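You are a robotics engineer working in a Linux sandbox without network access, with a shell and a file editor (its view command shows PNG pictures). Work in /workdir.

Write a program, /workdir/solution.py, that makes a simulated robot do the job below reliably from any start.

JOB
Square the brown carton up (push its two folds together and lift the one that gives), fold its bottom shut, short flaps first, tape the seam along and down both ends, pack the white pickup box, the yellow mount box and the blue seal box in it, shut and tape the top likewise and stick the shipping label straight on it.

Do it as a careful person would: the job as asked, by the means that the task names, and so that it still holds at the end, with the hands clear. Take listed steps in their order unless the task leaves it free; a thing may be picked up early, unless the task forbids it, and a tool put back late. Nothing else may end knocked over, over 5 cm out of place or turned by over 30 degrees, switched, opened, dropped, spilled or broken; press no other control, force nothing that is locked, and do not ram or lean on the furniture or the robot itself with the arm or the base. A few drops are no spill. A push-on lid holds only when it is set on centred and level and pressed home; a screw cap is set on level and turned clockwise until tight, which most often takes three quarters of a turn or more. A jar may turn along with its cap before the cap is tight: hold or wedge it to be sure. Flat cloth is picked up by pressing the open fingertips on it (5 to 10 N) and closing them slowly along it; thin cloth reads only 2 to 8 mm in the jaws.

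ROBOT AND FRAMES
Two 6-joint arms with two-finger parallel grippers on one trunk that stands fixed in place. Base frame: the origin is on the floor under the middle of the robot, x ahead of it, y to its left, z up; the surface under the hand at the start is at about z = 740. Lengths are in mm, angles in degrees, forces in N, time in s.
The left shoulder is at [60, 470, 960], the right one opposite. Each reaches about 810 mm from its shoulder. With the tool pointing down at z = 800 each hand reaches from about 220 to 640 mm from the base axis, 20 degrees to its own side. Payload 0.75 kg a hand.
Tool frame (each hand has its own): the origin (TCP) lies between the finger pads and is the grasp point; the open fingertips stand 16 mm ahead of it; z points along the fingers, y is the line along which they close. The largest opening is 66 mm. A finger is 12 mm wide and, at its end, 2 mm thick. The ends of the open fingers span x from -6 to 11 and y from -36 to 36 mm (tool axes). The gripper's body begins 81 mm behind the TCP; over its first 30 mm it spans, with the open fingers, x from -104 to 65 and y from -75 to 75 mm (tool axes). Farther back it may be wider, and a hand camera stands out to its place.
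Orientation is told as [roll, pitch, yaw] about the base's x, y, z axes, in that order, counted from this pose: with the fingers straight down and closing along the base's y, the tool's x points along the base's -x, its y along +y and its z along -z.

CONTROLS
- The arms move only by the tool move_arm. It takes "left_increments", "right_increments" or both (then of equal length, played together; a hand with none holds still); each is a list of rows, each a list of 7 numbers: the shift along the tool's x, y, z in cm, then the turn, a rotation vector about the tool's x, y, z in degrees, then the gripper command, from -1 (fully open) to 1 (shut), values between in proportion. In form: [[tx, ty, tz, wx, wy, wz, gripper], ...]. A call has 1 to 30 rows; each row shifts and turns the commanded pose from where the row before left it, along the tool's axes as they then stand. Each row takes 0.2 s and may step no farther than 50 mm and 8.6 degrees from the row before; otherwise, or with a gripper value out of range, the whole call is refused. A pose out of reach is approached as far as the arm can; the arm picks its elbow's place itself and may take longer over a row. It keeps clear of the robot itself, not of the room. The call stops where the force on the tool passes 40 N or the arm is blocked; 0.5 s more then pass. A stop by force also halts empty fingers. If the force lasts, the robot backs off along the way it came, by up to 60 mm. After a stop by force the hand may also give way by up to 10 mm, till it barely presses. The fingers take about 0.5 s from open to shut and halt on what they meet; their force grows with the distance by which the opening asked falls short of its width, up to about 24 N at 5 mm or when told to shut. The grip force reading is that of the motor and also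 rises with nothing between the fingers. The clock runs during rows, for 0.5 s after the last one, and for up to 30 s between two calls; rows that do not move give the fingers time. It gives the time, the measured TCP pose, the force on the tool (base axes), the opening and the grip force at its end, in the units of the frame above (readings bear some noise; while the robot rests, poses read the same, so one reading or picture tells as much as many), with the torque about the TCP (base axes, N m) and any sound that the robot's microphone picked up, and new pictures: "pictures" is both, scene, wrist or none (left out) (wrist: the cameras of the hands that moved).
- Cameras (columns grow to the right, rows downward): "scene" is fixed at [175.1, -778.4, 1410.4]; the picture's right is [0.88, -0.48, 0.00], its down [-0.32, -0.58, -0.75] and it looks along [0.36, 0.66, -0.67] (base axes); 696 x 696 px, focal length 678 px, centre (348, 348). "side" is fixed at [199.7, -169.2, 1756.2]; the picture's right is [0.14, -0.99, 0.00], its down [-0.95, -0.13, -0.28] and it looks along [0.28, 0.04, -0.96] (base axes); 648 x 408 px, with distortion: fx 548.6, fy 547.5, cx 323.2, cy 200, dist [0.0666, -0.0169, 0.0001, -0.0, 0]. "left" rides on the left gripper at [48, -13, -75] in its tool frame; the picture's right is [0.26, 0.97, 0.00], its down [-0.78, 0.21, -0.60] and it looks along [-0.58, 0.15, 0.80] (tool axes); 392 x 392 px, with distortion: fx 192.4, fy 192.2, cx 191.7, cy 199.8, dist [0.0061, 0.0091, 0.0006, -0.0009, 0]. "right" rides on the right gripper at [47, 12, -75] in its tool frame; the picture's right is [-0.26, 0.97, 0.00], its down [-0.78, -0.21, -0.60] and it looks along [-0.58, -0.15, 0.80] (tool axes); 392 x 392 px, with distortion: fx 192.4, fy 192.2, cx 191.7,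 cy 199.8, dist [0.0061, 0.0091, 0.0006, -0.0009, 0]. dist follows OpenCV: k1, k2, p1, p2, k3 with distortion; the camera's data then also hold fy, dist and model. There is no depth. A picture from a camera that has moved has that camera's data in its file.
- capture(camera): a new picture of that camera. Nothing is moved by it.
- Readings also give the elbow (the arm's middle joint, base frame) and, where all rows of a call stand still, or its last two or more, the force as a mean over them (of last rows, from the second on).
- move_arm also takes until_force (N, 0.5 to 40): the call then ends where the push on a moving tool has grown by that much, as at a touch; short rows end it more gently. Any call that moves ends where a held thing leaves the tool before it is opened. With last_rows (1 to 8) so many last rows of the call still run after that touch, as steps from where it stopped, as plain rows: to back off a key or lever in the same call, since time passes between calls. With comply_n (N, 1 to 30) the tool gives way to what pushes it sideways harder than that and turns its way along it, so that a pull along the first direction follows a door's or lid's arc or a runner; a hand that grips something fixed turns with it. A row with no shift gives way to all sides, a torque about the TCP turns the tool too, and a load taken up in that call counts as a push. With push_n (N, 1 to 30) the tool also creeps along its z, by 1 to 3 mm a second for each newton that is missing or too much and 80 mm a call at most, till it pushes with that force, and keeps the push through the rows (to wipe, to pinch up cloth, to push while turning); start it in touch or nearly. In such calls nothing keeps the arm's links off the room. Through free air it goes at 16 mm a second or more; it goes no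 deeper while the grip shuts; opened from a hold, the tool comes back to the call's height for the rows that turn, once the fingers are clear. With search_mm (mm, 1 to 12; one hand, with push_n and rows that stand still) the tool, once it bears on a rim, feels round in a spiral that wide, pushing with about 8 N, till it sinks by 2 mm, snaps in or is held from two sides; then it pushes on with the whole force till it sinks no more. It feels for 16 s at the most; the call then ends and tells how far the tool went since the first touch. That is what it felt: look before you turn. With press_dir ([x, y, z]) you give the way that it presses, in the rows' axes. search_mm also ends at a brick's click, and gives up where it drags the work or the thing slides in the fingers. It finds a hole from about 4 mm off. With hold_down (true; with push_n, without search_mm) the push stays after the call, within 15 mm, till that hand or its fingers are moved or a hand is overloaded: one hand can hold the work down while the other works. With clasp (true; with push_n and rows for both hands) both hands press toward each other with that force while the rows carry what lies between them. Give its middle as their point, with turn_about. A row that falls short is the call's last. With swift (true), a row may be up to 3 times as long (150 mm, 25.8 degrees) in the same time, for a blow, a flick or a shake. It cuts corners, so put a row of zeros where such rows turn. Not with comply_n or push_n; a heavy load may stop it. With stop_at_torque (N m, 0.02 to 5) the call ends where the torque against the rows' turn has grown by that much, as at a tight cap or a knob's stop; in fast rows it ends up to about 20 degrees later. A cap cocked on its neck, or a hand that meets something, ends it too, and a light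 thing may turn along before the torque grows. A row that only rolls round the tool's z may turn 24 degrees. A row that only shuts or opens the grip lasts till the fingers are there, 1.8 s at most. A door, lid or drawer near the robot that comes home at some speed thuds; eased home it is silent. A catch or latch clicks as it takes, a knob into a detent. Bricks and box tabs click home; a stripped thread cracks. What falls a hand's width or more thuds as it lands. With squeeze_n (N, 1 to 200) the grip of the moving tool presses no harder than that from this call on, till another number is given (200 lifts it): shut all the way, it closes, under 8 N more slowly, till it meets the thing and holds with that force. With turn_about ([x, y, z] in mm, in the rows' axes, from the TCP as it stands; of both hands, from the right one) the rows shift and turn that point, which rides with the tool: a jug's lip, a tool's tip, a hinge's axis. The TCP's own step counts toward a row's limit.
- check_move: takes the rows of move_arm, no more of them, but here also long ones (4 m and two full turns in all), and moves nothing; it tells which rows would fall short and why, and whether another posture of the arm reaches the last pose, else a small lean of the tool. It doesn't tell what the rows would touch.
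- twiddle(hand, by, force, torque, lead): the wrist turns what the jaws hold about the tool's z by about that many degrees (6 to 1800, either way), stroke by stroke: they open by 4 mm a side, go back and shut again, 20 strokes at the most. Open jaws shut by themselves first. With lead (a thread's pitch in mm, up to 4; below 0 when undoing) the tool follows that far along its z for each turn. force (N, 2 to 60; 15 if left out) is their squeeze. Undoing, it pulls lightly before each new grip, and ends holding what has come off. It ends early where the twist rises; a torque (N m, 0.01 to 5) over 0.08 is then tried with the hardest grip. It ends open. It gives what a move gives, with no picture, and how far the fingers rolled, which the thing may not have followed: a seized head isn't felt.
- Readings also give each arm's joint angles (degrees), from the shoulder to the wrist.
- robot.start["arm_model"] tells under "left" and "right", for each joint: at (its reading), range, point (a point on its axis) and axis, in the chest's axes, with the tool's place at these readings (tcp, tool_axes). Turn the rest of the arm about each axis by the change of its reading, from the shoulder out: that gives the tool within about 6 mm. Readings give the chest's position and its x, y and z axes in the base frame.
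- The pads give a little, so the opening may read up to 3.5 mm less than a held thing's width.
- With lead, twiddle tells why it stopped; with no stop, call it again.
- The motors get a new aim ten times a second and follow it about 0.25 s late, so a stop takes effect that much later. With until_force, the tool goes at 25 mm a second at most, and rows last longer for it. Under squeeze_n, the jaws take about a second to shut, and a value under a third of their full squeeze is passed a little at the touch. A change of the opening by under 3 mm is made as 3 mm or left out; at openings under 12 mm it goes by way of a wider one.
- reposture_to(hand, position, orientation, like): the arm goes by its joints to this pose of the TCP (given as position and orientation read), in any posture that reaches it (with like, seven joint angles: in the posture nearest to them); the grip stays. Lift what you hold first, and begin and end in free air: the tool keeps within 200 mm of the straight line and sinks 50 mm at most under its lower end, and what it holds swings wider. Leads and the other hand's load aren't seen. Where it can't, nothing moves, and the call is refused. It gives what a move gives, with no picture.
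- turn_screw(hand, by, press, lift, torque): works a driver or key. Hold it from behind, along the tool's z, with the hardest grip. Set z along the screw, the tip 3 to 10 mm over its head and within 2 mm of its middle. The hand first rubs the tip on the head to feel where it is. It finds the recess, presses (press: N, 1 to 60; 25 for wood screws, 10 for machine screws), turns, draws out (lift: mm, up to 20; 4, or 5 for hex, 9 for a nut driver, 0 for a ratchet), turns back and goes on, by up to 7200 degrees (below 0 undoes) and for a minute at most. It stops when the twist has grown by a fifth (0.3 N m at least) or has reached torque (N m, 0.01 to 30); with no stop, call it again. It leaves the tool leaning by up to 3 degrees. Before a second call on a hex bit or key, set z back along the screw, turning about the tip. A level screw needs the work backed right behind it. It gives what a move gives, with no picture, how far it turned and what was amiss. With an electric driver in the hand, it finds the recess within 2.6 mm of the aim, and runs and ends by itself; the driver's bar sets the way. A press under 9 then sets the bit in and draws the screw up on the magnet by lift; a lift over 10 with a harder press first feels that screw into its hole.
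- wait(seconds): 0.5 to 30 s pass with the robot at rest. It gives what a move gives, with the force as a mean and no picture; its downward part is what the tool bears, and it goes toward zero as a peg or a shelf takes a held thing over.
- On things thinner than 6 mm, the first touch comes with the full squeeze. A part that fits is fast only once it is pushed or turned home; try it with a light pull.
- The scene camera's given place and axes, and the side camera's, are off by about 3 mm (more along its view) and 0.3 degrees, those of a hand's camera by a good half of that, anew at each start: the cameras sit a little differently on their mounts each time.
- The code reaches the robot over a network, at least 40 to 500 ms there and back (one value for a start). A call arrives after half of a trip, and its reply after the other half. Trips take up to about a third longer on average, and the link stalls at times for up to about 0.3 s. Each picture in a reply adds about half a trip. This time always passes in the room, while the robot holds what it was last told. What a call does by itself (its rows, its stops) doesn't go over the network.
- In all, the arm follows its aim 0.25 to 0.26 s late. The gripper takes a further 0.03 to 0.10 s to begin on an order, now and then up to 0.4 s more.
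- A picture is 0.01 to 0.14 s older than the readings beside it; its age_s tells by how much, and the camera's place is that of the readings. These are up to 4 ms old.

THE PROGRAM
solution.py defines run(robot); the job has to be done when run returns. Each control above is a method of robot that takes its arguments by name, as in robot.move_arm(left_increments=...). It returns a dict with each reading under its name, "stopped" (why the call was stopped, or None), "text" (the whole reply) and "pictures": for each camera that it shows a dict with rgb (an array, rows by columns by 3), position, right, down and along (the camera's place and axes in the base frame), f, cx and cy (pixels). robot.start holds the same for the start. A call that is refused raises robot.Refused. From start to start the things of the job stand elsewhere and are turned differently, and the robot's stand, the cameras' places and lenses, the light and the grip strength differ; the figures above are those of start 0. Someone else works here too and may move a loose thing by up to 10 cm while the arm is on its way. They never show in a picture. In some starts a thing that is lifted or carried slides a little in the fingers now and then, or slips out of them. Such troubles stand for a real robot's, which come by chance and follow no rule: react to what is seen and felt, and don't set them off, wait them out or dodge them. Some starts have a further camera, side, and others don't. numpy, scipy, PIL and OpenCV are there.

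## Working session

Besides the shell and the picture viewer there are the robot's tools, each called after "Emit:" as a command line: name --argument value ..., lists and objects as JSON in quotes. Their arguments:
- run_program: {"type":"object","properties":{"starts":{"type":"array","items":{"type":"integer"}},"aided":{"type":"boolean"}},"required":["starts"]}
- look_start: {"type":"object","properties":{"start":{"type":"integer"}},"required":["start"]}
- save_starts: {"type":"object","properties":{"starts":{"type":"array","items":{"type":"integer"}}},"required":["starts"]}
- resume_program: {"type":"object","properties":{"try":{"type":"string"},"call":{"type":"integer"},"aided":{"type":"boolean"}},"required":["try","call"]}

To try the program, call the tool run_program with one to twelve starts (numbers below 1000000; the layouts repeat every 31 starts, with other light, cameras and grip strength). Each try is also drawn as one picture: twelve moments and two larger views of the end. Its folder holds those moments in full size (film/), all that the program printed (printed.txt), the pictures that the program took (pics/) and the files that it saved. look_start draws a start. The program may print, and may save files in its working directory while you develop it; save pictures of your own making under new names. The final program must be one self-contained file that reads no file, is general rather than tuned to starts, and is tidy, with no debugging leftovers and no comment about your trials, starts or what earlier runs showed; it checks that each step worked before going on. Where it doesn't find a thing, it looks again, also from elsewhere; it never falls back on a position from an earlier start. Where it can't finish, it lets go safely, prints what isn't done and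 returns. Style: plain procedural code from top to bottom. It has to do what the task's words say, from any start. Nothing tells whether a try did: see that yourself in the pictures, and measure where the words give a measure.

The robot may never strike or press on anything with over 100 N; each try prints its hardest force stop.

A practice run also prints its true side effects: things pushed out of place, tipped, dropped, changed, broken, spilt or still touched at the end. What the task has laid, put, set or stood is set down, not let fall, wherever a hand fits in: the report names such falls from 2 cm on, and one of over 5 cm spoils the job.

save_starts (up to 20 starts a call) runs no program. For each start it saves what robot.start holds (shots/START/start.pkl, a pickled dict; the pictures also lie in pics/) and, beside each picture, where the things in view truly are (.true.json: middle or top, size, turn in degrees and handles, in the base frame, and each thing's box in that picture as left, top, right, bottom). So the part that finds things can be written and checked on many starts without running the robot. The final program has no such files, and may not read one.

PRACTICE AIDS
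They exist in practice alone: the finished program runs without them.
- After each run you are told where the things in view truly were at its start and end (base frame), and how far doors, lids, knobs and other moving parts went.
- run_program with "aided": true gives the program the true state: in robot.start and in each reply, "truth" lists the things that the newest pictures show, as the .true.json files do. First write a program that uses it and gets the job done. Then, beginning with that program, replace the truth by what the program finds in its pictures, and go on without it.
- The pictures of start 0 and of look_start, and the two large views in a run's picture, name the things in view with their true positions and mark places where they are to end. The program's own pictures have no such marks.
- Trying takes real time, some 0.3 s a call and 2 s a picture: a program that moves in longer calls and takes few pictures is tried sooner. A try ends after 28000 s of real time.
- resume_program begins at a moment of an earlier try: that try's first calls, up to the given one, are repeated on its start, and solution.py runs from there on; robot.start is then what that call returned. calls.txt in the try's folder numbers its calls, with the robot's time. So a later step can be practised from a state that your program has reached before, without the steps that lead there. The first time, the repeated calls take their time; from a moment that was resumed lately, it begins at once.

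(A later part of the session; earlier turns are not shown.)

```bash
cd /workdir/dev/p; cat 3_survey.py 4_handling.py
```

```text
# ---------------------------------------------------------------- finding the things

WORKSPACE = (130, -720), (800, 640)
UNSEEN = [cuboid((0, -900, 700), (900, 900, 830)), cuboid((590, -900, 700), (900, 900, 1010))]


def gun_stencil(x, y):
    out = np.minimum(np.hypot(x - 37, y - 7.5) - 38, np.maximum(np.abs(x + 86) - 65, np.abs(y + 20) - 12))
    return out < 0, (out >= 0) & (out < 14)


def leaflet_stencil(x, y):
    inside = (np.abs(x - 30) < 30) & (np.abs(y) < 210)
    return inside, (np.abs(x - 15) < 45) & (np.abs(y) < 240) & ~inside


# Of each thing: its tint, the height and the stencil of that tint from above, the tinted solids and its turns.
LOOKS = {
    FEEDER: (white, 75, oblong(114, 76, 14), [LABEL], range(-90, 90, 5)),
    GUN: (red, 48, gun_stencil, GUN_RED, range(-180, 180, 4)),
    **{name: (tint, BOXES[name][2], oblong(*BOXES[name][:2], 12), SHAPES[name], range(-90, 90, 6))
       for name, tint in zip(BOXES, (white, yellow, blue))}}


def footprint(frame, solids):
    return cv2.convexHull(corners(placed(frame, solids)).reshape(-1, 3)[:, :2].astype(np.float32))[:, 0]


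def blot(evidence, points, but=()):
    """The evidence without the cells on which known things stand."""
    evidence, cell = evidence.copy(), points[1, 0, 0] - points[0, 0, 0]
    for name, thing in things.items():
        if name not in but and thing.frame is not None:
            cells = (footprint(thing.frame, thing.solids) - points[0, 0, :2]) / cell
            cv2.fillConvexPoly(evidence, np.round(cells[:, ::-1]).astype(np.int32), 0)
    return evidence


def locate(name, views, area=WORKSPACE, least_support=0.55):
    """The frame of a thing that the views show within the area, or None."""
    tint, height, stencil, solids, yaws = LOOKS[name]
    evidence, points = from_above(views, tint, TABLE + height, area, 3)
    place, merit = best_place(blot(evidence, points, [name]), points, stencil, 175 if name == GUN else 80, yaws)
    place, support, in_sight = fit_shape(views, tint, lambda values: placed(on_table(*values), solids), place,
                                         np.array([5, 5, 5]), reaches=(5, 3, 2.5))
    note(name, place, merit, support, in_sight)
    return on_table(*place) if merit > 0.28 and support >= least_support and in_sight > 25 else None


def look_at(side, target, tilt, towards, distance, but=()):
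    """A view of the target from about that direction and distance, in the handiest posture that has room."""
    solids, choice = obstacles(but), []
    for lean, turn, roll, back in product((0, 12, -12, 25), (0, 25, -25), range(-135, 181, 45), (0, 50)):
        joints = joints_for(side, gaze(target, tilt + lean, towards + turn, roll, distance + back))
        if margin(joints) > 6 and joints[2] > 15:
            cost = abs(lean) + abs(turn) * sin(abs(tilt)) + back / 4 + np.abs(joints - joints_aimed(side)).max() / 12
            choice.append((cost, joints))
    for _, joints in sorted(choice, key=lambda entry: entry[0]):
        if clearance(side, [joints], solids) > 30:
            return view_from(side, joints)
    raise Trouble(f"the {side} hand finds no place to look from")


def side_of(point):
    return LEFT if point[1] > 0 else RIGHT


def sweep(side, spots):
    rest(OTHER[side])
    views = []
    for x, y, tilt, roll in spots:
        goal = gaze(np.array([x, -SIGN[side] * y, TABLE]), tilt, 0, SIGN[side] * roll, 350)
        if room_for([{side: goal}]) > 15:
            views.append(view_from(side, goal))
    return views


def survey():
    """Views of the whole table within reach."""
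    spots = (240, 520, -10, 0), (420, 500, 8, 20), (620, 380, 25, 0), (460, 150, 15, 0), (250, 220, -8, -20)
    return sweep(LEFT, spots) + sweep(RIGHT, spots)


def second_survey():
    """Views of the table from elsewhere."""
    spots = (330, 600, 0, 80), (560, 520, 20, -70), (330, 380, 0, -80), (560, 220, 22, 60), (330, 90, 5, 70)
    return sweep(RIGHT, spots) + sweep(LEFT, spots)


def calibration_views(side, target, count=7):
    """Views of the target from postures that differ as much as they can."""
    rest(OTHER[side])
    solids, choice = obstacles(), []
    for tilt, turn, roll, distance in product((5, 25, 45), range(-60, 61, 30), range(-135, 181, 45), (190, 280)):
        joints = joints_for(side, gaze(target, tilt, bearing(target - SHOULDER[side]) + turn, roll, distance))
        if margin(joints) > 12 and joints[2] > 25 and joints[4] > 20 and clearance(side, [joints], solids) > 50:
            choice.append(joints)
    weight, chosen = np.array([3, 3, 2, 1.2, 1.2, 0.6]), [np.median(choice, axis=0)]
    for _ in range(count):
        chosen.append(max(choice, key=lambda joints: min(norm((joints - other) * weight) for other in chosen)))
    return [view_from(side, joints) for joints in sorted(chosen[1:], key=lambda joints: joints[5])]


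def spot_flat_carton(views):
    evidence, points = from_above(views, lambda view: 2 * brown(view) - 0.5, TABLE + 8, WORKSPACE, 8)
    place, merit = best_place(evidence, points, oblong(LONG + SHORT, 2 * (HINGE["front"] + FLAP), 40), 290, range(-180, 0, 4))
    return place if merit > 0.35 else None


def calibrate(views, place):
    """Finds the errors of the joints' readings and of the cameras' and arms' mounts from the flat carton's outline."""
    boxes = corners(FLAT_SHAPE)

    def scene(values):
        for side, own in zip(SIDES, values[3:].reshape(2, -1)):
            arms[side].offset, arms[side].mount = own[:6], arms[side].lens @ pose(own[6:9], rotation(own[9:12]))
            mounting[side] = pose(own[12:15]) @ turned(rotation([*own[15:], 0]), SHOULDER[side])
        return [camera_of(view) for view in views], apply(on_table(*values[:3]), boxes)

    spread = np.array([25, 25, 6] + 2 * ([4] * 6 + [1.5] * 3 + [0.2] * 3 + [2.5] * 3 + [0.4] * 2))
    values, support, _ = fit(views, brown, scene, [*place] + [0] * 34, spread, reaches=(30, 20, 12, 6, 3, 2.5))
    scene(values)
    return values[:3], support


def slot_first(views, place):
    """The flat carton's place, turned so that the slots of its upper layer lie on the side of its negative x."""
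    def dark(x):
        slots = apply(on_table(*place), [(x, y, 3 * CARD) for y in (-105, -90, -75, 75, 90, 105)])
        shades = []
        for view in views:
            pixels = project(view, camera_of(view), slots)[0]
            shades += list(sample(view.red, pixels)[sample(view.hidden, pixels, 0, 1) == 0])
        return -np.median(shades)
    return place if dark((SHORT - LONG) / 2) > dark((LONG - SHORT) / 2) else place + (0, 0, 180)


def find_table(views):
    """Notes the outline of the table's top, and the leaflet that stands on it."""
    evidence, points = from_above(views, tabletop, TABLE, ((100, -800), (880, 800)), 5)
    top = cv2.morphologyEx((evidence > 0.5).astype(np.uint8), cv2.MORPH_OPEN, np.ones((5, 5), np.uint8))
    _, parts, sizes, _ = cv2.connectedComponentsWithStats(top)
    top = np.isin(parts, 1 + np.flatnonzero(sizes[1:, cv2.CC_STAT_AREA] > 1500))
    world.table = cv2.convexHull(points[top][:, :2].astype(np.float32))
    covered = np.zeros(top.shape)
    cv2.fillConvexPoly(covered, cv2.convexHull(np.argwhere(top)[:, ::-1].astype(np.int32)), 1)
    place, merit = best_place(blot(covered * (1 - evidence), points), points, leaflet_stencil, 250, range(-40, 41, 2))
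    note(LEAFLET, place, merit)
    if merit > 0.6:
        things[LEAFLET] = SimpleNamespace(frame=on_table(*place), solids=SHAPES[LEAFLET])


def inside_table(point):
    return cv2.pointPolygonTest(world.table, (float(point[0]), float(point[1])), True)


def find_things():
    things.clear()
    things["unseen"] = SimpleNamespace(frame=np.eye(4), solids=UNSEEN)
    views = survey()
    if spot_flat_carton(views) is None:
        views += second_survey()
    place = spot_flat_carton(views)
    if place is None:
        raise Trouble("the flat carton is not in sight")
    for side in (RIGHT, LEFT):
        views += calibration_views(side, np.array([*place[:2], TABLE]))
    place, support = calibrate(views, place)
    note("calibrated", place, support)
    if support < 0.85:
        raise Trouble("the views of the flat carton do not agree")
    views = [develop(view) for view in views]
    del things["unseen"]
    things[CARTON] = SimpleNamespace(upright=False, skew=FLAT, flaps={})
    set_carton(slot_first(views, place))
    for name in LOOKS:
        things[name] = SimpleNamespace(frame=None, solids=SHAPES[name])
    for name in (FEEDER, GUN):
        things[name].frame = locate(name, views, least_support=0.3)
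    find_table(views)
    for name in BOXES:
        things[name].frame = locate(name, views, least_support=0)
    for name in LOOKS:
        if things[name].frame is None:
            search(name)
    world.home_of_gun = things[GUN].frame


def search(name):
    things[name].frame, views = None, []
    for look in (second_survey, survey):
        views += look()
        things[name].frame = locate(name, views, least_support=0 if name in BOXES else 0.3)
        if things[name].frame is not None:
            return
    raise Trouble(f"the {name} is not in sight")


def inspect(name, side):
    """Looks at a thing from just above, and follows it up if it is not where it was."""
    thing = things[name]
    for attempt in range(5):
        middle = apply(thing.frame, LOOKS[name][1] * Z)
        distance = (190 if name == GUN else 120) + 70 * (attempt % 2)
        view = look_at(side, middle, 5, bearing(middle - SHOULDER[side]), distance)
        frame = locate(name, [view], (middle[:2] - 290, middle[:2] + 290))
        if frame is not None:
            moved, thing.frame = norm(frame[:2, 3] - middle[:2]), frame
            if moved < 25:
                return
        elif attempt == 1:
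            search(name)
    raise Trouble(f"the {name} is not clearly seen")


def note(*values):
    pass



# ---------------------------------------------------------------- picking up and putting down

GRIP_DEPTH = 13
GUN_HANDLE = 22


def gun_hold(droop=40):
    """The gun's frame in the tool's; it is gripped at a slant, and can pivot between the pads."""
    return pose(orientation=ry(-droop) @ np.diag([1.0, -1, -1])) @ pose((48, 20, -24))


def holds_for(name):
    """The ways to hold a thing, each as its frame in the tool's frame."""
    if name == GUN:
        return [gun_hold()]
    length, width, height = BOXES[name]
    hold = pose((TIP[0] + (length - width) / 8, 0, TIP[2] - GRIP_DEPTH + height), DOWN)
    return [hold @ pose(orientation=rz(turn)) for turn in range(0, 360, 90 if length == width else 180)]


def grasp_room(name, side, frame, hold):
    tool = frame @ inverse(hold)
    return room_for([{side: tool}, {side: shifted(tool, 45 * Z)}], [name, "table"])


def over(side, tool, height):
    return eased(side, shifted(tool, height * Z))


def gripping(side, width):
    return width - 6 < arms[side].opening < width + 4


def pick(name, side, later=lambda hold: 999):
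    """Takes a thing up; later(hold) tells how much room that hold leaves where the thing is to go."""
    thing, arm = things[name], arms[side]
    width = GUN_HANDLE if name == GUN else BOXES[name][1]
    jaws([side], OPEN)
    for _ in range(4):
        inspect(name, side)
        hold = max(holds_for(name), key=lambda hold: min(grasp_room(name, side, thing.frame, hold), later(hold)))
        tool = thing.frame @ inverse(hold)
        travel(side, over(side, tool, 70))
        go({side: shifted(tool, (45 if name == GUN else 32) * Z)}, step=15)
        middle = thing.frame[:2, 3]
        frame = locate(name, [snapshot(side)], (middle - 200, middle + 200), 0.45)
        if frame is not None and norm(frame[:2, 3] - middle) < 10:
            tool = min((frame @ inverse(other) for other in holds_for(name)), key=lambda other: apart(other, tool, 1, 1))
            go({side: shifted(tool, 25 * Z)}, step=10)
            lower(side, tool)
            if tool_now(side)[2, 3] < tool[2, 3] + 7:
                jaws([side], 0, 200 if name == GUN else 10)
                if gripping(side, width):
                    arm.held, arm.hold, arm.origin = name, hold, tool @ hold
                    arm.load, thing.frame = apply(hold, wire(thing.solids, 15)), None
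                    move({side: over(side, tool, 60)}, step=10)
                    return
                jaws([side], OPEN)
        move({side: over(side, tool, 70)}, step=20)
    raise Trouble(f"the {name} could not be gripped")


def lower(side, tool):
    """Takes the hand straight to a pose near by, with the allowance for sag that its aim has now."""
    move({side: shifted(tool, tool_aimed(side)[:3, 3] - tool_now(side)[:3, 3])}, step=7)


def let_go(side, opening=OPEN):
    arm = arms[side]
    things[arm.held].frame = on_table(*place_of(tool_now(side) @ arm.hold))
    arm.held = arm.load = None
    jaws([side], opening)


def put(side, frame):
    """Sets the held thing down on the table."""
    arm = arms[side]
    tool = frame @ inverse(arm.hold)
    travel(side, over(side, tool, 100 if arm.held == GUN else 70))
    go({side: shifted(tool, (60 if arm.held == GUN else 20) * Z)}, step=15)
    move({side: tool}, step=8)
    if tool_now(side)[2, 3] > tool[2, 3] + 3:
        lower(side, shifted(tool, -2 * Z))
    let_go(side)
    move({side: shifted(tool, 35 * Z)}, {side: over(side, tool, 80)}, step=15)


def free_place(name, side, zones):
    """The nearest place for a thing that is on the table, out of the zones, and where the hand can get at it."""
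    thing, solids = things[name], obstacles([name, "table"]) + zones
    x, y, yaw = place_of(thing.frame)
    outline_of_thing, choice = wire(thing.solids, 25), []
    turns = range(-45, 46, 15) if name == GUN else (0, 45, 90, 135)
    for spot in product(range(200, 660, 20), range(-640, 641, 20), yaw + np.array(turns)):
        if 180 < norm(spot[:2] - SHOULDER[side][:2]) < 530 and inside_table(spot) > 45:
            choice.append((norm(np.subtract(spot, (x, y, yaw))), spot))
    for room, (_, spot) in product((28, 12), sorted(choice)):
        frame = on_table(*spot)
        if (gap(apply(frame, outline_of_thing), solids) > room
                and min(map(inside_table, footprint(frame, thing.solids))) > 10
                and max(grasp_room(name, side, frame, hold) for hold in holds_for(name)) > room / 2):
            return frame
    raise Trouble(f"there is no free place for the {name}")


def clear(zones):
    """Moves the boxes and the gun that are in the zones out of them."""
    for name in (GUN, *BOXES):
        thing = things[name]
        if name not in world.packed and gap(apply(thing.frame, wire(thing.solids, 10)), zones) < 0:
            side = LEFT if name == GUN else side_of(thing.frame[:2, 3] + (0, 100))
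            rest(OTHER[side])
            frame = free_place(name, side, zones)
            pick(name, side, lambda hold: grasp_room(name, side, frame, hold))
            put(side, frame)
```

```bash
cd /workdir/dev/p; cat 5_erect.py 6_flaps.py
```

```text
# ---------------------------------------------------------------- erecting the carton

ACROSS = -90.0  # the carton's yaw when its long walls face the robot


def carton_views(sides):
    carton, views = things[CARTON], []
    middle = carton.frame[:3, 3]
    for side in sides:
        tilt = 15 if carton.skew < 15 else 45
        views.append(look_at(side, middle, tilt, bearing(middle - SHOULDER[side]), 290))
        if OTHER[side] in sides:
            rest(side)
    return views


def fit_carton(views, starts, slack=1.0):
    """Fits the carton's place, its skew and its bent flaps to the views, beginning at each x, y, yaw and skew."""
    carton = things[CARTON]
    bent = [flap for flap, angle in carton.flaps.items() if angle < 75]

    def shape(values):
        solids = carton_shape(values[3], {**carton.flaps, **dict(zip(bent, values[4:]))})
        return placed(carton_frame(values[:3], carton.upright, solids), solids)

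    spread = np.array([15, 15, 5, 3 if carton.upright else 8] + [6] * len(bent))
    reaches = (14 * slack, 8, 4, 2.5)
    values, support, in_sight = max((fit_shape(views, brown, shape, [*start, *map(carton.flaps.get, bent)], spread,
                                               reaches=reaches) for start in starts), key=lambda result: result[1])
    note(CARTON, values, support, in_sight)
    if support < 0.6 or in_sight < 60:
        return False
    carton.skew = max(values[3], FLAT)
    carton.flaps.update(zip(bent, values[4:]))
    set_carton(values[:3])
    return True


def measure_carton(skews=()):
    """Finds the carton anew with both hands' cameras; skews are those that it may have besides the last one."""
    carton, views = things[CARTON], []
    place, skews = place_of(carton.frame), (carton.skew, *skews)
    for more in (lambda: carton_views(sorted(SIDES, key=lambda side: np.abs(joints_aimed(side) - REST).max(), reverse=True)),
                 second_survey):
        views += more()
        if fit_carton(views, [(*place, skew) for skew in skews]):
            return
        shifts = product((-70, 0, 70), (-70, 0, 70), (0,))
        if fit_carton(views, [(*place + shift, skew) for shift in shifts for skew in skews], 2.5):
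            return
    raise Trouble("the carton is not as expected")


def pressing_flat(place, sides, lead):
    """Open fingertips on the flat carton; the hands stand side by side when it has turned by `lead` more."""
    frame, spacing = on_table(*place) @ pose(orientation=rz(lead)), 98 * (len(sides) - 1)
    return {side: eased(side, frame @ leaning((SIGN[side] * spacing, -spacing / 4, 3.4 * CARD), 0, 90 + 20 * SIGN[side]))
            for side in sides}


def drag(start, end, sides, lead):
    """Slides the flat carton over the table under the pressing fingertips."""
    stage = pressing_flat(start, sides, lead)
    jaws(sides, OPEN)
    bring({side: over(side, tool, 45) for side, tool in stage.items()})
    go(raised(stage, 12), step=12)
    lags = {side: (tool_aimed(side)[:3, 3] - tool_now(side)[:3, 3]) * (1, 1, 0) for side in sides}
    count = int(max(norm((end - start)[:2]) / 25, abs(end[2] - start[2]) / 10)) + 1
    for share in (0, *shares(count), 1, 1):
        stage = pressing_flat(start + (end - start) * share, sides, lead)
        move({side: pushing(side, shifted(stage[side], lags[side]), -5.5 * Z) for side in sides}, step=9)
        for side in sides:
            lag = lags[side] + 0.7 * (apply(stage[side], TIP) - apply(tool_now(side), TIP)) * (1, 1, 0)
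            lags[side] = lag / max(1, norm(lag) / 45)
    move({side: pushing(side, tool_now(side), -4 * Z) for side in sides}, step=12)
    move({side: over(side, tool_now(side), 50) for side in sides}, step=15)
    set_carton(end)


def next_drag(start, goal, but=()):
    """The stroke that takes the flat carton nearest to its goal, of those that have room."""
    solids, edges, choice = obstacles([CARTON, "table", "stand", *but]), wire(FLAT_SHAPE[::3] + FLAT_SHAPE[1::3], 40), []
    turn = np.clip(goal[2] - start[2], -35, 35)
    for along, sideways, turning, sides in product((1, 0.5, 0), (1, 0.5, 0), (1, 0.5, 0), (SIDES, [RIGHT], [LEFT])):
        end = start + np.array([along, sideways, 0]) * (goal - start) + (0, 0, turning * turn)
        if (len(sides) == 2 or not turning) and norm((end - start) * (1, 1, 4)) > 8:
            choice.append((norm((goal - end) * (1, 1, 4)) + 20 * (len(sides) == 1), end, sides))
    for _, end, sides in sorted(choice, key=lambda entry: entry[0]):
        places, lead = np.linspace(start, end, 4), ACROSS - (start[2] + end[2]) / 2
        stages = [pressing_flat(place, sides, lead) for place in places]
        if (max(abs(tool[2, 2] + 1) for stage in stages for tool in stage.values()) < 1 - cos(12)
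                and min(gap(apply(on_table(*place), edges), solids) for place in places[1:]) > 3
                and room_for(stages, [CARTON, "table", *but]) > 10):
            return end, sides, lead
    raise Trouble("the flat carton cannot be slid into place")


def slide_into_place():
    for _ in range(9):
        measure_carton()
        start = place_of(things[CARTON].frame)
        start[2] = ACROSS + wrap(start[2] - ACROSS)
        if (np.abs(world.flat_place - start) < (12, 15, 5)).all():
            return
        drag(start, *next_drag(start, world.flat_place))
    raise Trouble("the flat carton does not follow the fingers")


def left_fold(place, skew):
    """The frame on the table under the fold at the left end of the front wall."""
    return on_table(*place) @ pose(-(LONG + SHORT * cos(skew)) / 2 * X)


def at_left_fold(fold, x, z):
    return fold @ leaning((x - 3, 0, z), 50, 0, 90, at=TIP - 2 * Y)


def at_right_fold(fold, x, z):
    return fold @ leaning((x + 8.5, -world.dodge, z), 46, 180 - world.dodge, at=TIP_EDGE)


def push_folds_together(force):
    """Squeezes the flat carton between its two folds, lifts the right one and swings it up, sliding it to the middle."""
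    fold, width = left_fold(place_of(things[CARTON].frame), FLAT), LONG + SHORT
    slide, floor = np.clip(fold[1, 3] - 85, 0, 120), dict.fromkeys(SIDES, 0)

    def apart_by(out, z):
        return {LEFT: at_left_fold(fold, -out, z), RIGHT: at_right_fold(fold, width + out, z)}

    def squeeze(x, z, push, press=0, slid=0):
        """Gives the distance between the fingertips that this leads to."""
        left = at_left_fold(fold, slid, floor[LEFT] + 5 * (slid > 0))
        right = at_right_fold(fold, x + slid, floor[RIGHT] + z)
        move({LEFT: pushing(LEFT, left, push * fold[:3, 0] + (2 * fold[:3, 0] if slid > 0 else -2.5 * Z)),
              RIGHT: pushing(RIGHT, right, -push * fold[:3, 0] - press * Z)}, step=6)
        tips = [apply(inverse(fold) @ tool_now(side), TIP) for side in SIDES]
        note("squeeze", push, *tips)
        return norm(tips[1] - tips[0])

    def swing_up(skew, push):
        return squeeze(LONG + SHORT * cos(skew), SHORT * sin(skew) - 8, push, slid=slide * max(skew - 45, 0) / 52)

    jaws(SIDES, 0)
    bring(apart_by(15, 70))
    go(apart_by(10, 12))
    stage = apart_by(7, 0)
    move({side: pushing(side, stage[side], -6 * Z) for side in SIDES}, step=4)
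    floor = {side: tool_now(side)[2, 3] - stage[side][2, 3] for side in SIDES}
    note("floor", *floor.values())
    for push in (force, force + 3):
        span = [squeeze(width + 2 * out, 0, part * push, 2.5, -out) for out, part in ((7, 0), (0, 0.25), (0, 0.6), (0, 1))][-1]
        squeeze(width, 5, push)
        squeeze(width, 15, push)
        given = span - [swing_up(skew, part * push) for skew, part in ((14, 0.75), (22, 0.5), (32, 0.3))][-1]
        if given > 5:
            break
        squeeze(width, 10, 8)
    if 5 < given < 24:
        for skew, push in ((45, 4), (48, 4), (60, 3), (75, 2), (88, 2), (97, 2)):
            swing_up(skew, push)
        move(*({RIGHT: at_right_fold(fold, slide + LONG + out, z)} for out, z in ((15, 150), (45, 165), (60, 200))), step=6)
        things[CARTON].skew = 38.0
        set_carton(place_of(fold @ pose((slide + (LONG + SHORT * cos(38)) / 2) * X)))
    else:
        move({side: tool_now(side) for side in SIDES}, step=6)
        withdraw([RIGHT], 70 * Z + 20 * fold[:3, 0])
    withdraw([LEFT], 22 * Z - 20 * fold[:3, 0])
    withdraw([LEFT], 95 * Z - 50 * fold[:3, 0])


def overbend():
    """Swings the walls well past square, so that they spring back to square."""
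    carton = things[CARTON]
    fold, start = left_fold(place_of(carton.frame), carton.skew), min(carton.skew, 85)

    def fork(skew, tilt=18, inward=58, lift=0, push=0, press=0):
        corner = np.array([LONG + 6 + SHORT * cos(skew) - inward, 0, 2 * CARD + SHORT * sin(skew) + lift])
        tool = fold @ leaning(corner, tilt, 180, 90, at=np.array([0, OPEN / 2 + 1, TIP[2]]))
        return {RIGHT: pushing(RIGHT, eased(RIGHT, tool), -push * fold[:3, 0] - press * Z)}

    jaws([LEFT], 0)
    jaws([RIGHT], OPEN)
    bring({LEFT: at_left_fold(fold, -35, 40), **fork(start, 32, 35, 60)})
    go({LEFT: at_left_fold(fold, -12, 10)})
    move({LEFT: pushing(LEFT, at_left_fold(fold, -4, 2), 2 * fold[:3, 0])}, step=5)
    move(fork(start, 32, 35, 8), step=8)
    move(*(fork(skew, 32, 50, 5, 3) for skew in np.linspace(start + 2, 90, 6)), step=8)
    move(fork(92, push=3, press=7), step=8)
    move({LEFT: at_left_fold(fold, -30, 15)}, {LEFT: at_left_fold(fold, -150, 200)}, step=20)
    rest(LEFT)
    move(*(fork(skew, tilt, 58 - (skew - 90) / 5, push=2, press=6) for skew, tilt in ((110, 18), (125, 15), (139, 11))), step=8)
    note("overbent", apply(inverse(fold) @ tool_now(RIGHT), TIP))
    move(*(fork(skew, tilt, 50, lift) for skew, tilt, lift in ((135, 14, 12), (120, 24, 16), (100, 30, 20), (80, 30, 25))), step=8)
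    withdraw([RIGHT], 90 * Z + 50 * fold[:3, 0])
    carton.skew = 85.0
    set_carton(place_of(fold @ pose((LONG + SHORT * cos(85)) / 2 * X)))


def square_up():
    carton = things[CARTON]
    for force in (22, 22, 23, 24, 24, 24):
        if carton.skew < 15:
            slide_into_place()
            push_folds_together(force)
        else:
            overbend()
        measure_carton(skews=(FLAT, 20, 55, 75))
        if carton.skew > 64:
            return
    raise Trouble("the carton does not stay square")


def stand_up():
    """Takes the lying carton by the short flaps of its open end, pulls it square and stands it on its far end."""
    carton = things[CARTON]
    start = carton.frame
    end = carton_frame((*world.spot, ACROSS), True, carton.solids)
    edge = np.array([0, end[2, 3] - TABLE, -SHORT / 2 - CARD])

    def pinch(frame, tilt=45, back=0, skew=91):
        wall = np.array([cos(skew), 0, sin(skew)])
        way = sin(tilt) * Y - cos(tilt) * wall
        middle = OPEN_END * (HINGE["left"] + FLAP - 15) * Y - 5 * wall - back * way
        return {side: frame @ aimed(middle + SIGN[side] * (LONG / 2 * X + CARD / 2 * np.cross(Y, wall)), way,
                                    np.cross(wall, Y), PAD) for side in SIDES}

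    def tipped(angle):
        return end @ turned(rx(angle), edge)

    def carried(share):
        frame = blend(start, tipped(25), share)
        frame = shifted(frame, (TABLE - apply(frame, edge)[2] + min(15, 60 * share)) * Z)
        return pinch(frame, skew=np.interp(share, (0, 0.5), (carton.skew, 91)))

    jaws(SIDES, 36)
    bring(raised(pinch(start, 45, 75, carton.skew), 50))
    move(pinch(start, 45, 75, carton.skew))
    go(pinch(start, 45, 35, carton.skew))
    go(pinch(start, 45, 0, carton.skew), step=12)
    jaws(SIDES, 0, 10)
    note("pinched", arms[LEFT].opening, arms[RIGHT].opening)
    if not all(0.8 < arms[side].opening < 8 for side in SIDES):
        raise Trouble("a short flap is not between the fingers")
    move(*map(carried, shares(12)), step=20, turn=8)
    move(pinch(tipped(25)), step=8)
    jaws(SIDES, 0, 3)
    move(*(raised(pinch(tipped(angle), 70 - angle), -5) for angle in (16, 8, 0)), step=8, pause=2)
    jaws(SIDES, 33)
    move({side: eased(side, shifted(tool, (-10, 0, 45)), 2) for side, tool in pinch(end, 85).items()})
    carton.upright, carton.skew = True, 89.0
    set_carton(place_of(end))
    measure_carton()


# ---------------------------------------------------------------- turning the carton and shutting its flaps

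SLANTED = -135.0  # the carton's yaw for taping
FRONT, BACK = ("front", OPEN_END), ("back", OPEN_END)
SHORT_FLAPS = ("left", OPEN_END), ("right", OPEN_END)


def seam_frame(frame=None):
    """The frame on the open end of the standing carton, level with the hinges; x runs along the seam to the left."""
    return (things[CARTON].frame if frame is None else frame) @ pose(OPEN_END * HINGE["front"] * Y, rx(90) @ rz(180))


def bend(flaps):
    things[CARTON].flaps.update(flaps)
    set_carton()


def swing(goal):
    """Slides the standing carton to an x, y and yaw, with the fingers astride two opposite upright edges."""
    carton = things[CARTON]
    start = place_of(carton.frame)
    start[2] = goal[2] + wrap(start[2] - goal[2])
    corner = np.array([LONG + SHORT * cos(carton.skew), SHORT * sin(carton.skew), 0]) / 2 + (CARD, CARD, 0)
    squeeze, at = 1 + 2 * world.seams + len(world.packed), TIP - 6 * X

    def finger(side, share, lean, out, push=0):
        frame, inward = on_table(*start + (goal - start) * share) @ pose(62 * Z, rz(180)), SIGN[side] * unit((1, 1, 0))
        tool = frame @ aimed((21 - out) * inward - SIGN[side] * corner, cos(lean) * inward - sin(lean) * Z,
                             np.cross(Z, inward), at)
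        return pushing(side, eased(side, tool, 8), SIGN[side] * push * frame[:3, :3] @ unit(corner), at)

    def astride(share, out=0, push=0):
        return {side: finger(side, share, leans[side], out, push) for side in SIDES}

    def room(side, lean):
        return min(20, room_for([{side: finger(side, share, lean, 45)} for share in (0, 1)], [CARTON]))

    leans = {side: max(choice, key=lambda lean: room(side, lean)) for side, choice in ((LEFT, (34, 42, 26)), (RIGHT, (56, 48)))}
    jaws(SIDES, 42)
    bring({side: over(side, tool, 50) for side, tool in astride(0, 45).items()}, *map(astride, np.linspace(0, 1, 7)))
    go(astride(0, 35), astride(0, 14), step=15)
    move(astride(0), astride(0, push=squeeze), step=6)
    move(*(astride(share, push=squeeze) for share in shares(int(norm((goal - start) * (1, 1, 3)) / 15) + 1)), step=15, pause=2)
    move(astride(1), astride(1, 35), step=8)
    withdraw(SIDES, 60 * Z)
    set_carton(goal)
    measure_carton()


def turn_to(yaw, spot=None):
    goal = np.array([*(world.spot if spot is None else spot), yaw])
    for attempt in range(4):
        if (np.abs(wrap(goal - place_of(things[CARTON].frame))) < np.array([25, 18, 6]) + 2 * attempt).all():
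            return
        swing(goal)
    raise Trouble("the carton does not follow the hands")


def on_short_flap(angle, y, reach=50, off=0):
    """A point on the outside of the left short flap, in the seam's frame."""
    return apply(pose((LONG / 2, y, -CARD), ry(-angle)), (4.5 + off, 0, reach))


def on_long_flap(way, x, angle, reach, off=0):
    """A point on the outside of the front (way 1) or back flap, in the seam's frame, and the flap's inward normal."""
    flap = pose((x, way * SHORT / 2, 0), rx(way * angle))
    return apply(flap, (0, way * (4.5 + off), reach)), -way * flap[:3, 1]


def straddle(point, tilt, roll=0, press=0):
    """The front fingertips are at the point, mirrored for the right hand; rolling raises the other fingers."""
    stage, seam = {}, seam_frame()
    for side in SIDES:
        way = SIGN[side]
        orientation = axes((way * sin(tilt), 0, -cos(tilt)), -way * Y) @ rz(-way * roll)
        finger = np.array([0, -way * (arms[side].jaws / 2 + 1), TIP[2]])
        stage[side] = pushing(side, seam @ pose(point * (-way, 1, 1) - orientation @ finger, orientation), -press * Z, finger)
    return stage


def fold_short_flaps():
    """Folds both short flaps in, beyond level; they spring half way back."""
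    def centred(angle, off=0):
        return straddle(on_short_flap(angle, OPEN / 2 + 1, 58 if angle < 25 else 55, off),
                        np.clip(84 - angle, 45, 64 if world.seams else 84))

    start = min(things[CARTON].flaps.get(flap, 0) for flap in SHORT_FLAPS)
    if start < 40:
        jaws(SIDES, OPEN)
        bring(centred(start, 40))
        go(centred(start, 12), step=20)
        move(*map(centred, np.linspace(start, 110, 23)), step=8)
        move(*map(centred, (90, 60, 40)), raised(centred(40), 50))
        bend(dict.fromkeys(SHORT_FLAPS, 52.0))
        measure_carton()


def start_back_flap():
    """Bends the back flap over the short ones, far enough for it to keep them down.

    It jams against short flaps that stand up. So one finger of each hand keeps a short flap down,
    while the hand rolls about that finger and the other one shuts on the back flap.
    """
    def on_short(angle, roll=0, press=0, y=-23):
        return straddle(on_short_flap(angle, y, 30), 54, roll, press)

    wide = -23 + FLAP * sin(min(things[CARTON].flaps.get(BACK, 0), 0))
    jaws(SIDES, OPEN)
    bring(raised(on_short(30, y=wide), 70))
    go(raised(on_short(30, y=wide), 5), on_short(30), step=15)
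    move(*(on_short(angle, 0, (angle - 30) / 6) for angle in range(40, 91, 10)), step=8)
    move(*(on_short(92, roll, 13) for roll in range(10, 71, 10)), step=10, turn=2.6)
    note("rolled", *(apply(inverse(seam_frame()) @ tool_now(side), TIP) for side in SIDES))
    for opening, press in ((56, 13), (46, 13), (36, 13), (28, 13), (22, 13), (40, 10), (OPEN, 5)):
        for arm in arms.values():
            arm.jaws = opening
        move(on_short(92, 70, press))
        if opening == 22:
            note("back flap", *(apply(inverse(seam_frame()) @ tool_now(side), TIP) for side in SIDES))
    stage = on_short(85, 70)
    move(stage, *({side: tool @ pose(-back * Z) for side, tool in stage.items()} for back in (20, 70)), step=12)
    bend({**dict.fromkeys(SHORT_FLAPS, 85.0), BACK: 32.0})
    measure_carton()


def pinch_front_flap():
    """Takes the upright front flap with the left hand, and gives that hand's pose in the seam's frame."""
    seam, angle = seam_frame(), things[CARTON].flaps.get(FRONT, 0)
    hold = pose(SHORT / 2 * Y, rx(angle)) @ aimed(np.array([-35, CARD / 2, 55]), (-0.1, -0.1, -1), -Y, PAD)
    jaws([LEFT], 46)
    travel(LEFT, eased(LEFT, seam @ hold @ pose(-55 * Z), 4))
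    go({LEFT: eased(LEFT, seam @ hold @ pose(-35 * Z), 4)})
    move({LEFT: seam @ hold}, step=12)
    jaws([LEFT], 0, 15)
    if not 0.8 < arms[LEFT].opening < 8:
        raise Trouble("the front flap is not between the fingers")
    return hold


def fork_at(seam, point, towards=55, tilt=45, finger=0):
    return seam @ leaning(np.array(point, float), tilt, towards, at=TIP_EDGE + finger * Y)


def shut_long_flaps():
    """Turns the carton for taping and folds its long flaps; the right hand stays on them."""
    carton = things[CARTON]
    pinched = carton.flaps.get(FRONT, 0) < 20
    if world.packed or not pinched:
        turn_to(SLANTED)
    rest(RIGHT)
    if pinched:
        hold, start = pinch_front_flap(), seam_frame()
        if not world.packed:
            set_carton((*world.spot, SLANTED))
            move(*({LEFT: shifted(blend(start, seam_frame(), share) @ hold, 6 * Z)} for share in np.linspace(0, 1, 10)),
                 {LEFT: shifted(seam_frame() @ hold, -4 * Z)}, turn=4, step=12)
        set_carton(place_of(tool_now(LEFT) @ inverse(hold) @ pose(orientation=rz(180))))
    seam = seam_frame()

    def back_flap(angle, off=0, push=0, brace=0):
        point, inward = on_long_flap(-1, 25, angle, 55, off)
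        return {RIGHT: pushing(RIGHT, fork_at(seam, point, finger=OPEN / 2), seam[:3, :3] @ (push * inward + brace * Y))}

    def front_flap(angle, off=0, push=0, reach=64):
        point, inward = on_long_flap(1, -15, angle, reach, off)
        return {LEFT: pushing(LEFT, seam @ leaning(point, 52, -90, at=TIP[2] * Z), push * seam[:3, :3] @ inward)}

    start = carton.flaps[BACK] - 2
    jaws([RIGHT], OPEN)
    travel(RIGHT, over(RIGHT, back_flap(start, 25)[RIGHT], 35))
    go(back_flap(start, 15))
    move(*(back_flap(angle, push=min(6, (angle - start) / 5)) for angle in np.linspace(start, 85, 7)),
         back_flap(90, push=17), step=10, turn=3)
    note("back flap down", apply(inverse(seam) @ tool_now(RIGHT), TIP), apply(inverse(seam) @ back_flap(90)[RIGHT], TIP))
    if not near(back_flap(90), 18):
        raise Trouble("the back flap does not go down")
    bend({BACK: 90.0})
    start = carton.flaps.get(FRONT, 0)
    if pinched:
        jaws([LEFT], 33)
        withdraw([LEFT], -50 * tool_aimed(LEFT)[:3, 2])
    jaws([LEFT], 0)
    travel(LEFT, over(LEFT, front_flap(start, 25)[LEFT], 40))
    go(front_flap(start, 10), step=15)
    move(*({**front_flap(angle, push=6), **back_flap(90, push=17, brace=6 * cos(angle))}
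           for angle in np.linspace(start, 60, 6)[1:]), step=7, turn=3)
    move({**front_flap(75, push=6, reach=58), **back_flap(90, push=13)},
         {**front_flap(90, push=12, reach=52), **back_flap(90, push=13)}, step=8, turn=3)
    bend({FRONT: 90.0})
    heights = [apply(inverse(seam) @ tool_now(side), TIP) for side in SIDES]
    note("long flaps", *heights)
    if max(height[2] for height in heights) > 20:
        raise Trouble("the long flaps do not go down")
    move({RIGHT: fork_at(seam, (55, -39, 8))}, {RIGHT: pushing(RIGHT, fork_at(seam, (55, 0, 8)), 3 * seam[:3, 1])},
         {RIGHT: pushing(RIGHT, fork_at(seam, (55, 0, CARD)), -14 * Z)}, step=8)
    move(*({LEFT: seam @ leaning(np.array(point), 52, -90)} for point in ((-15, 26, 20), (-25, 90, 60))), step=15)
    note("held", apply(inverse(seam) @ tool_now(RIGHT), TIP_EDGE))
```

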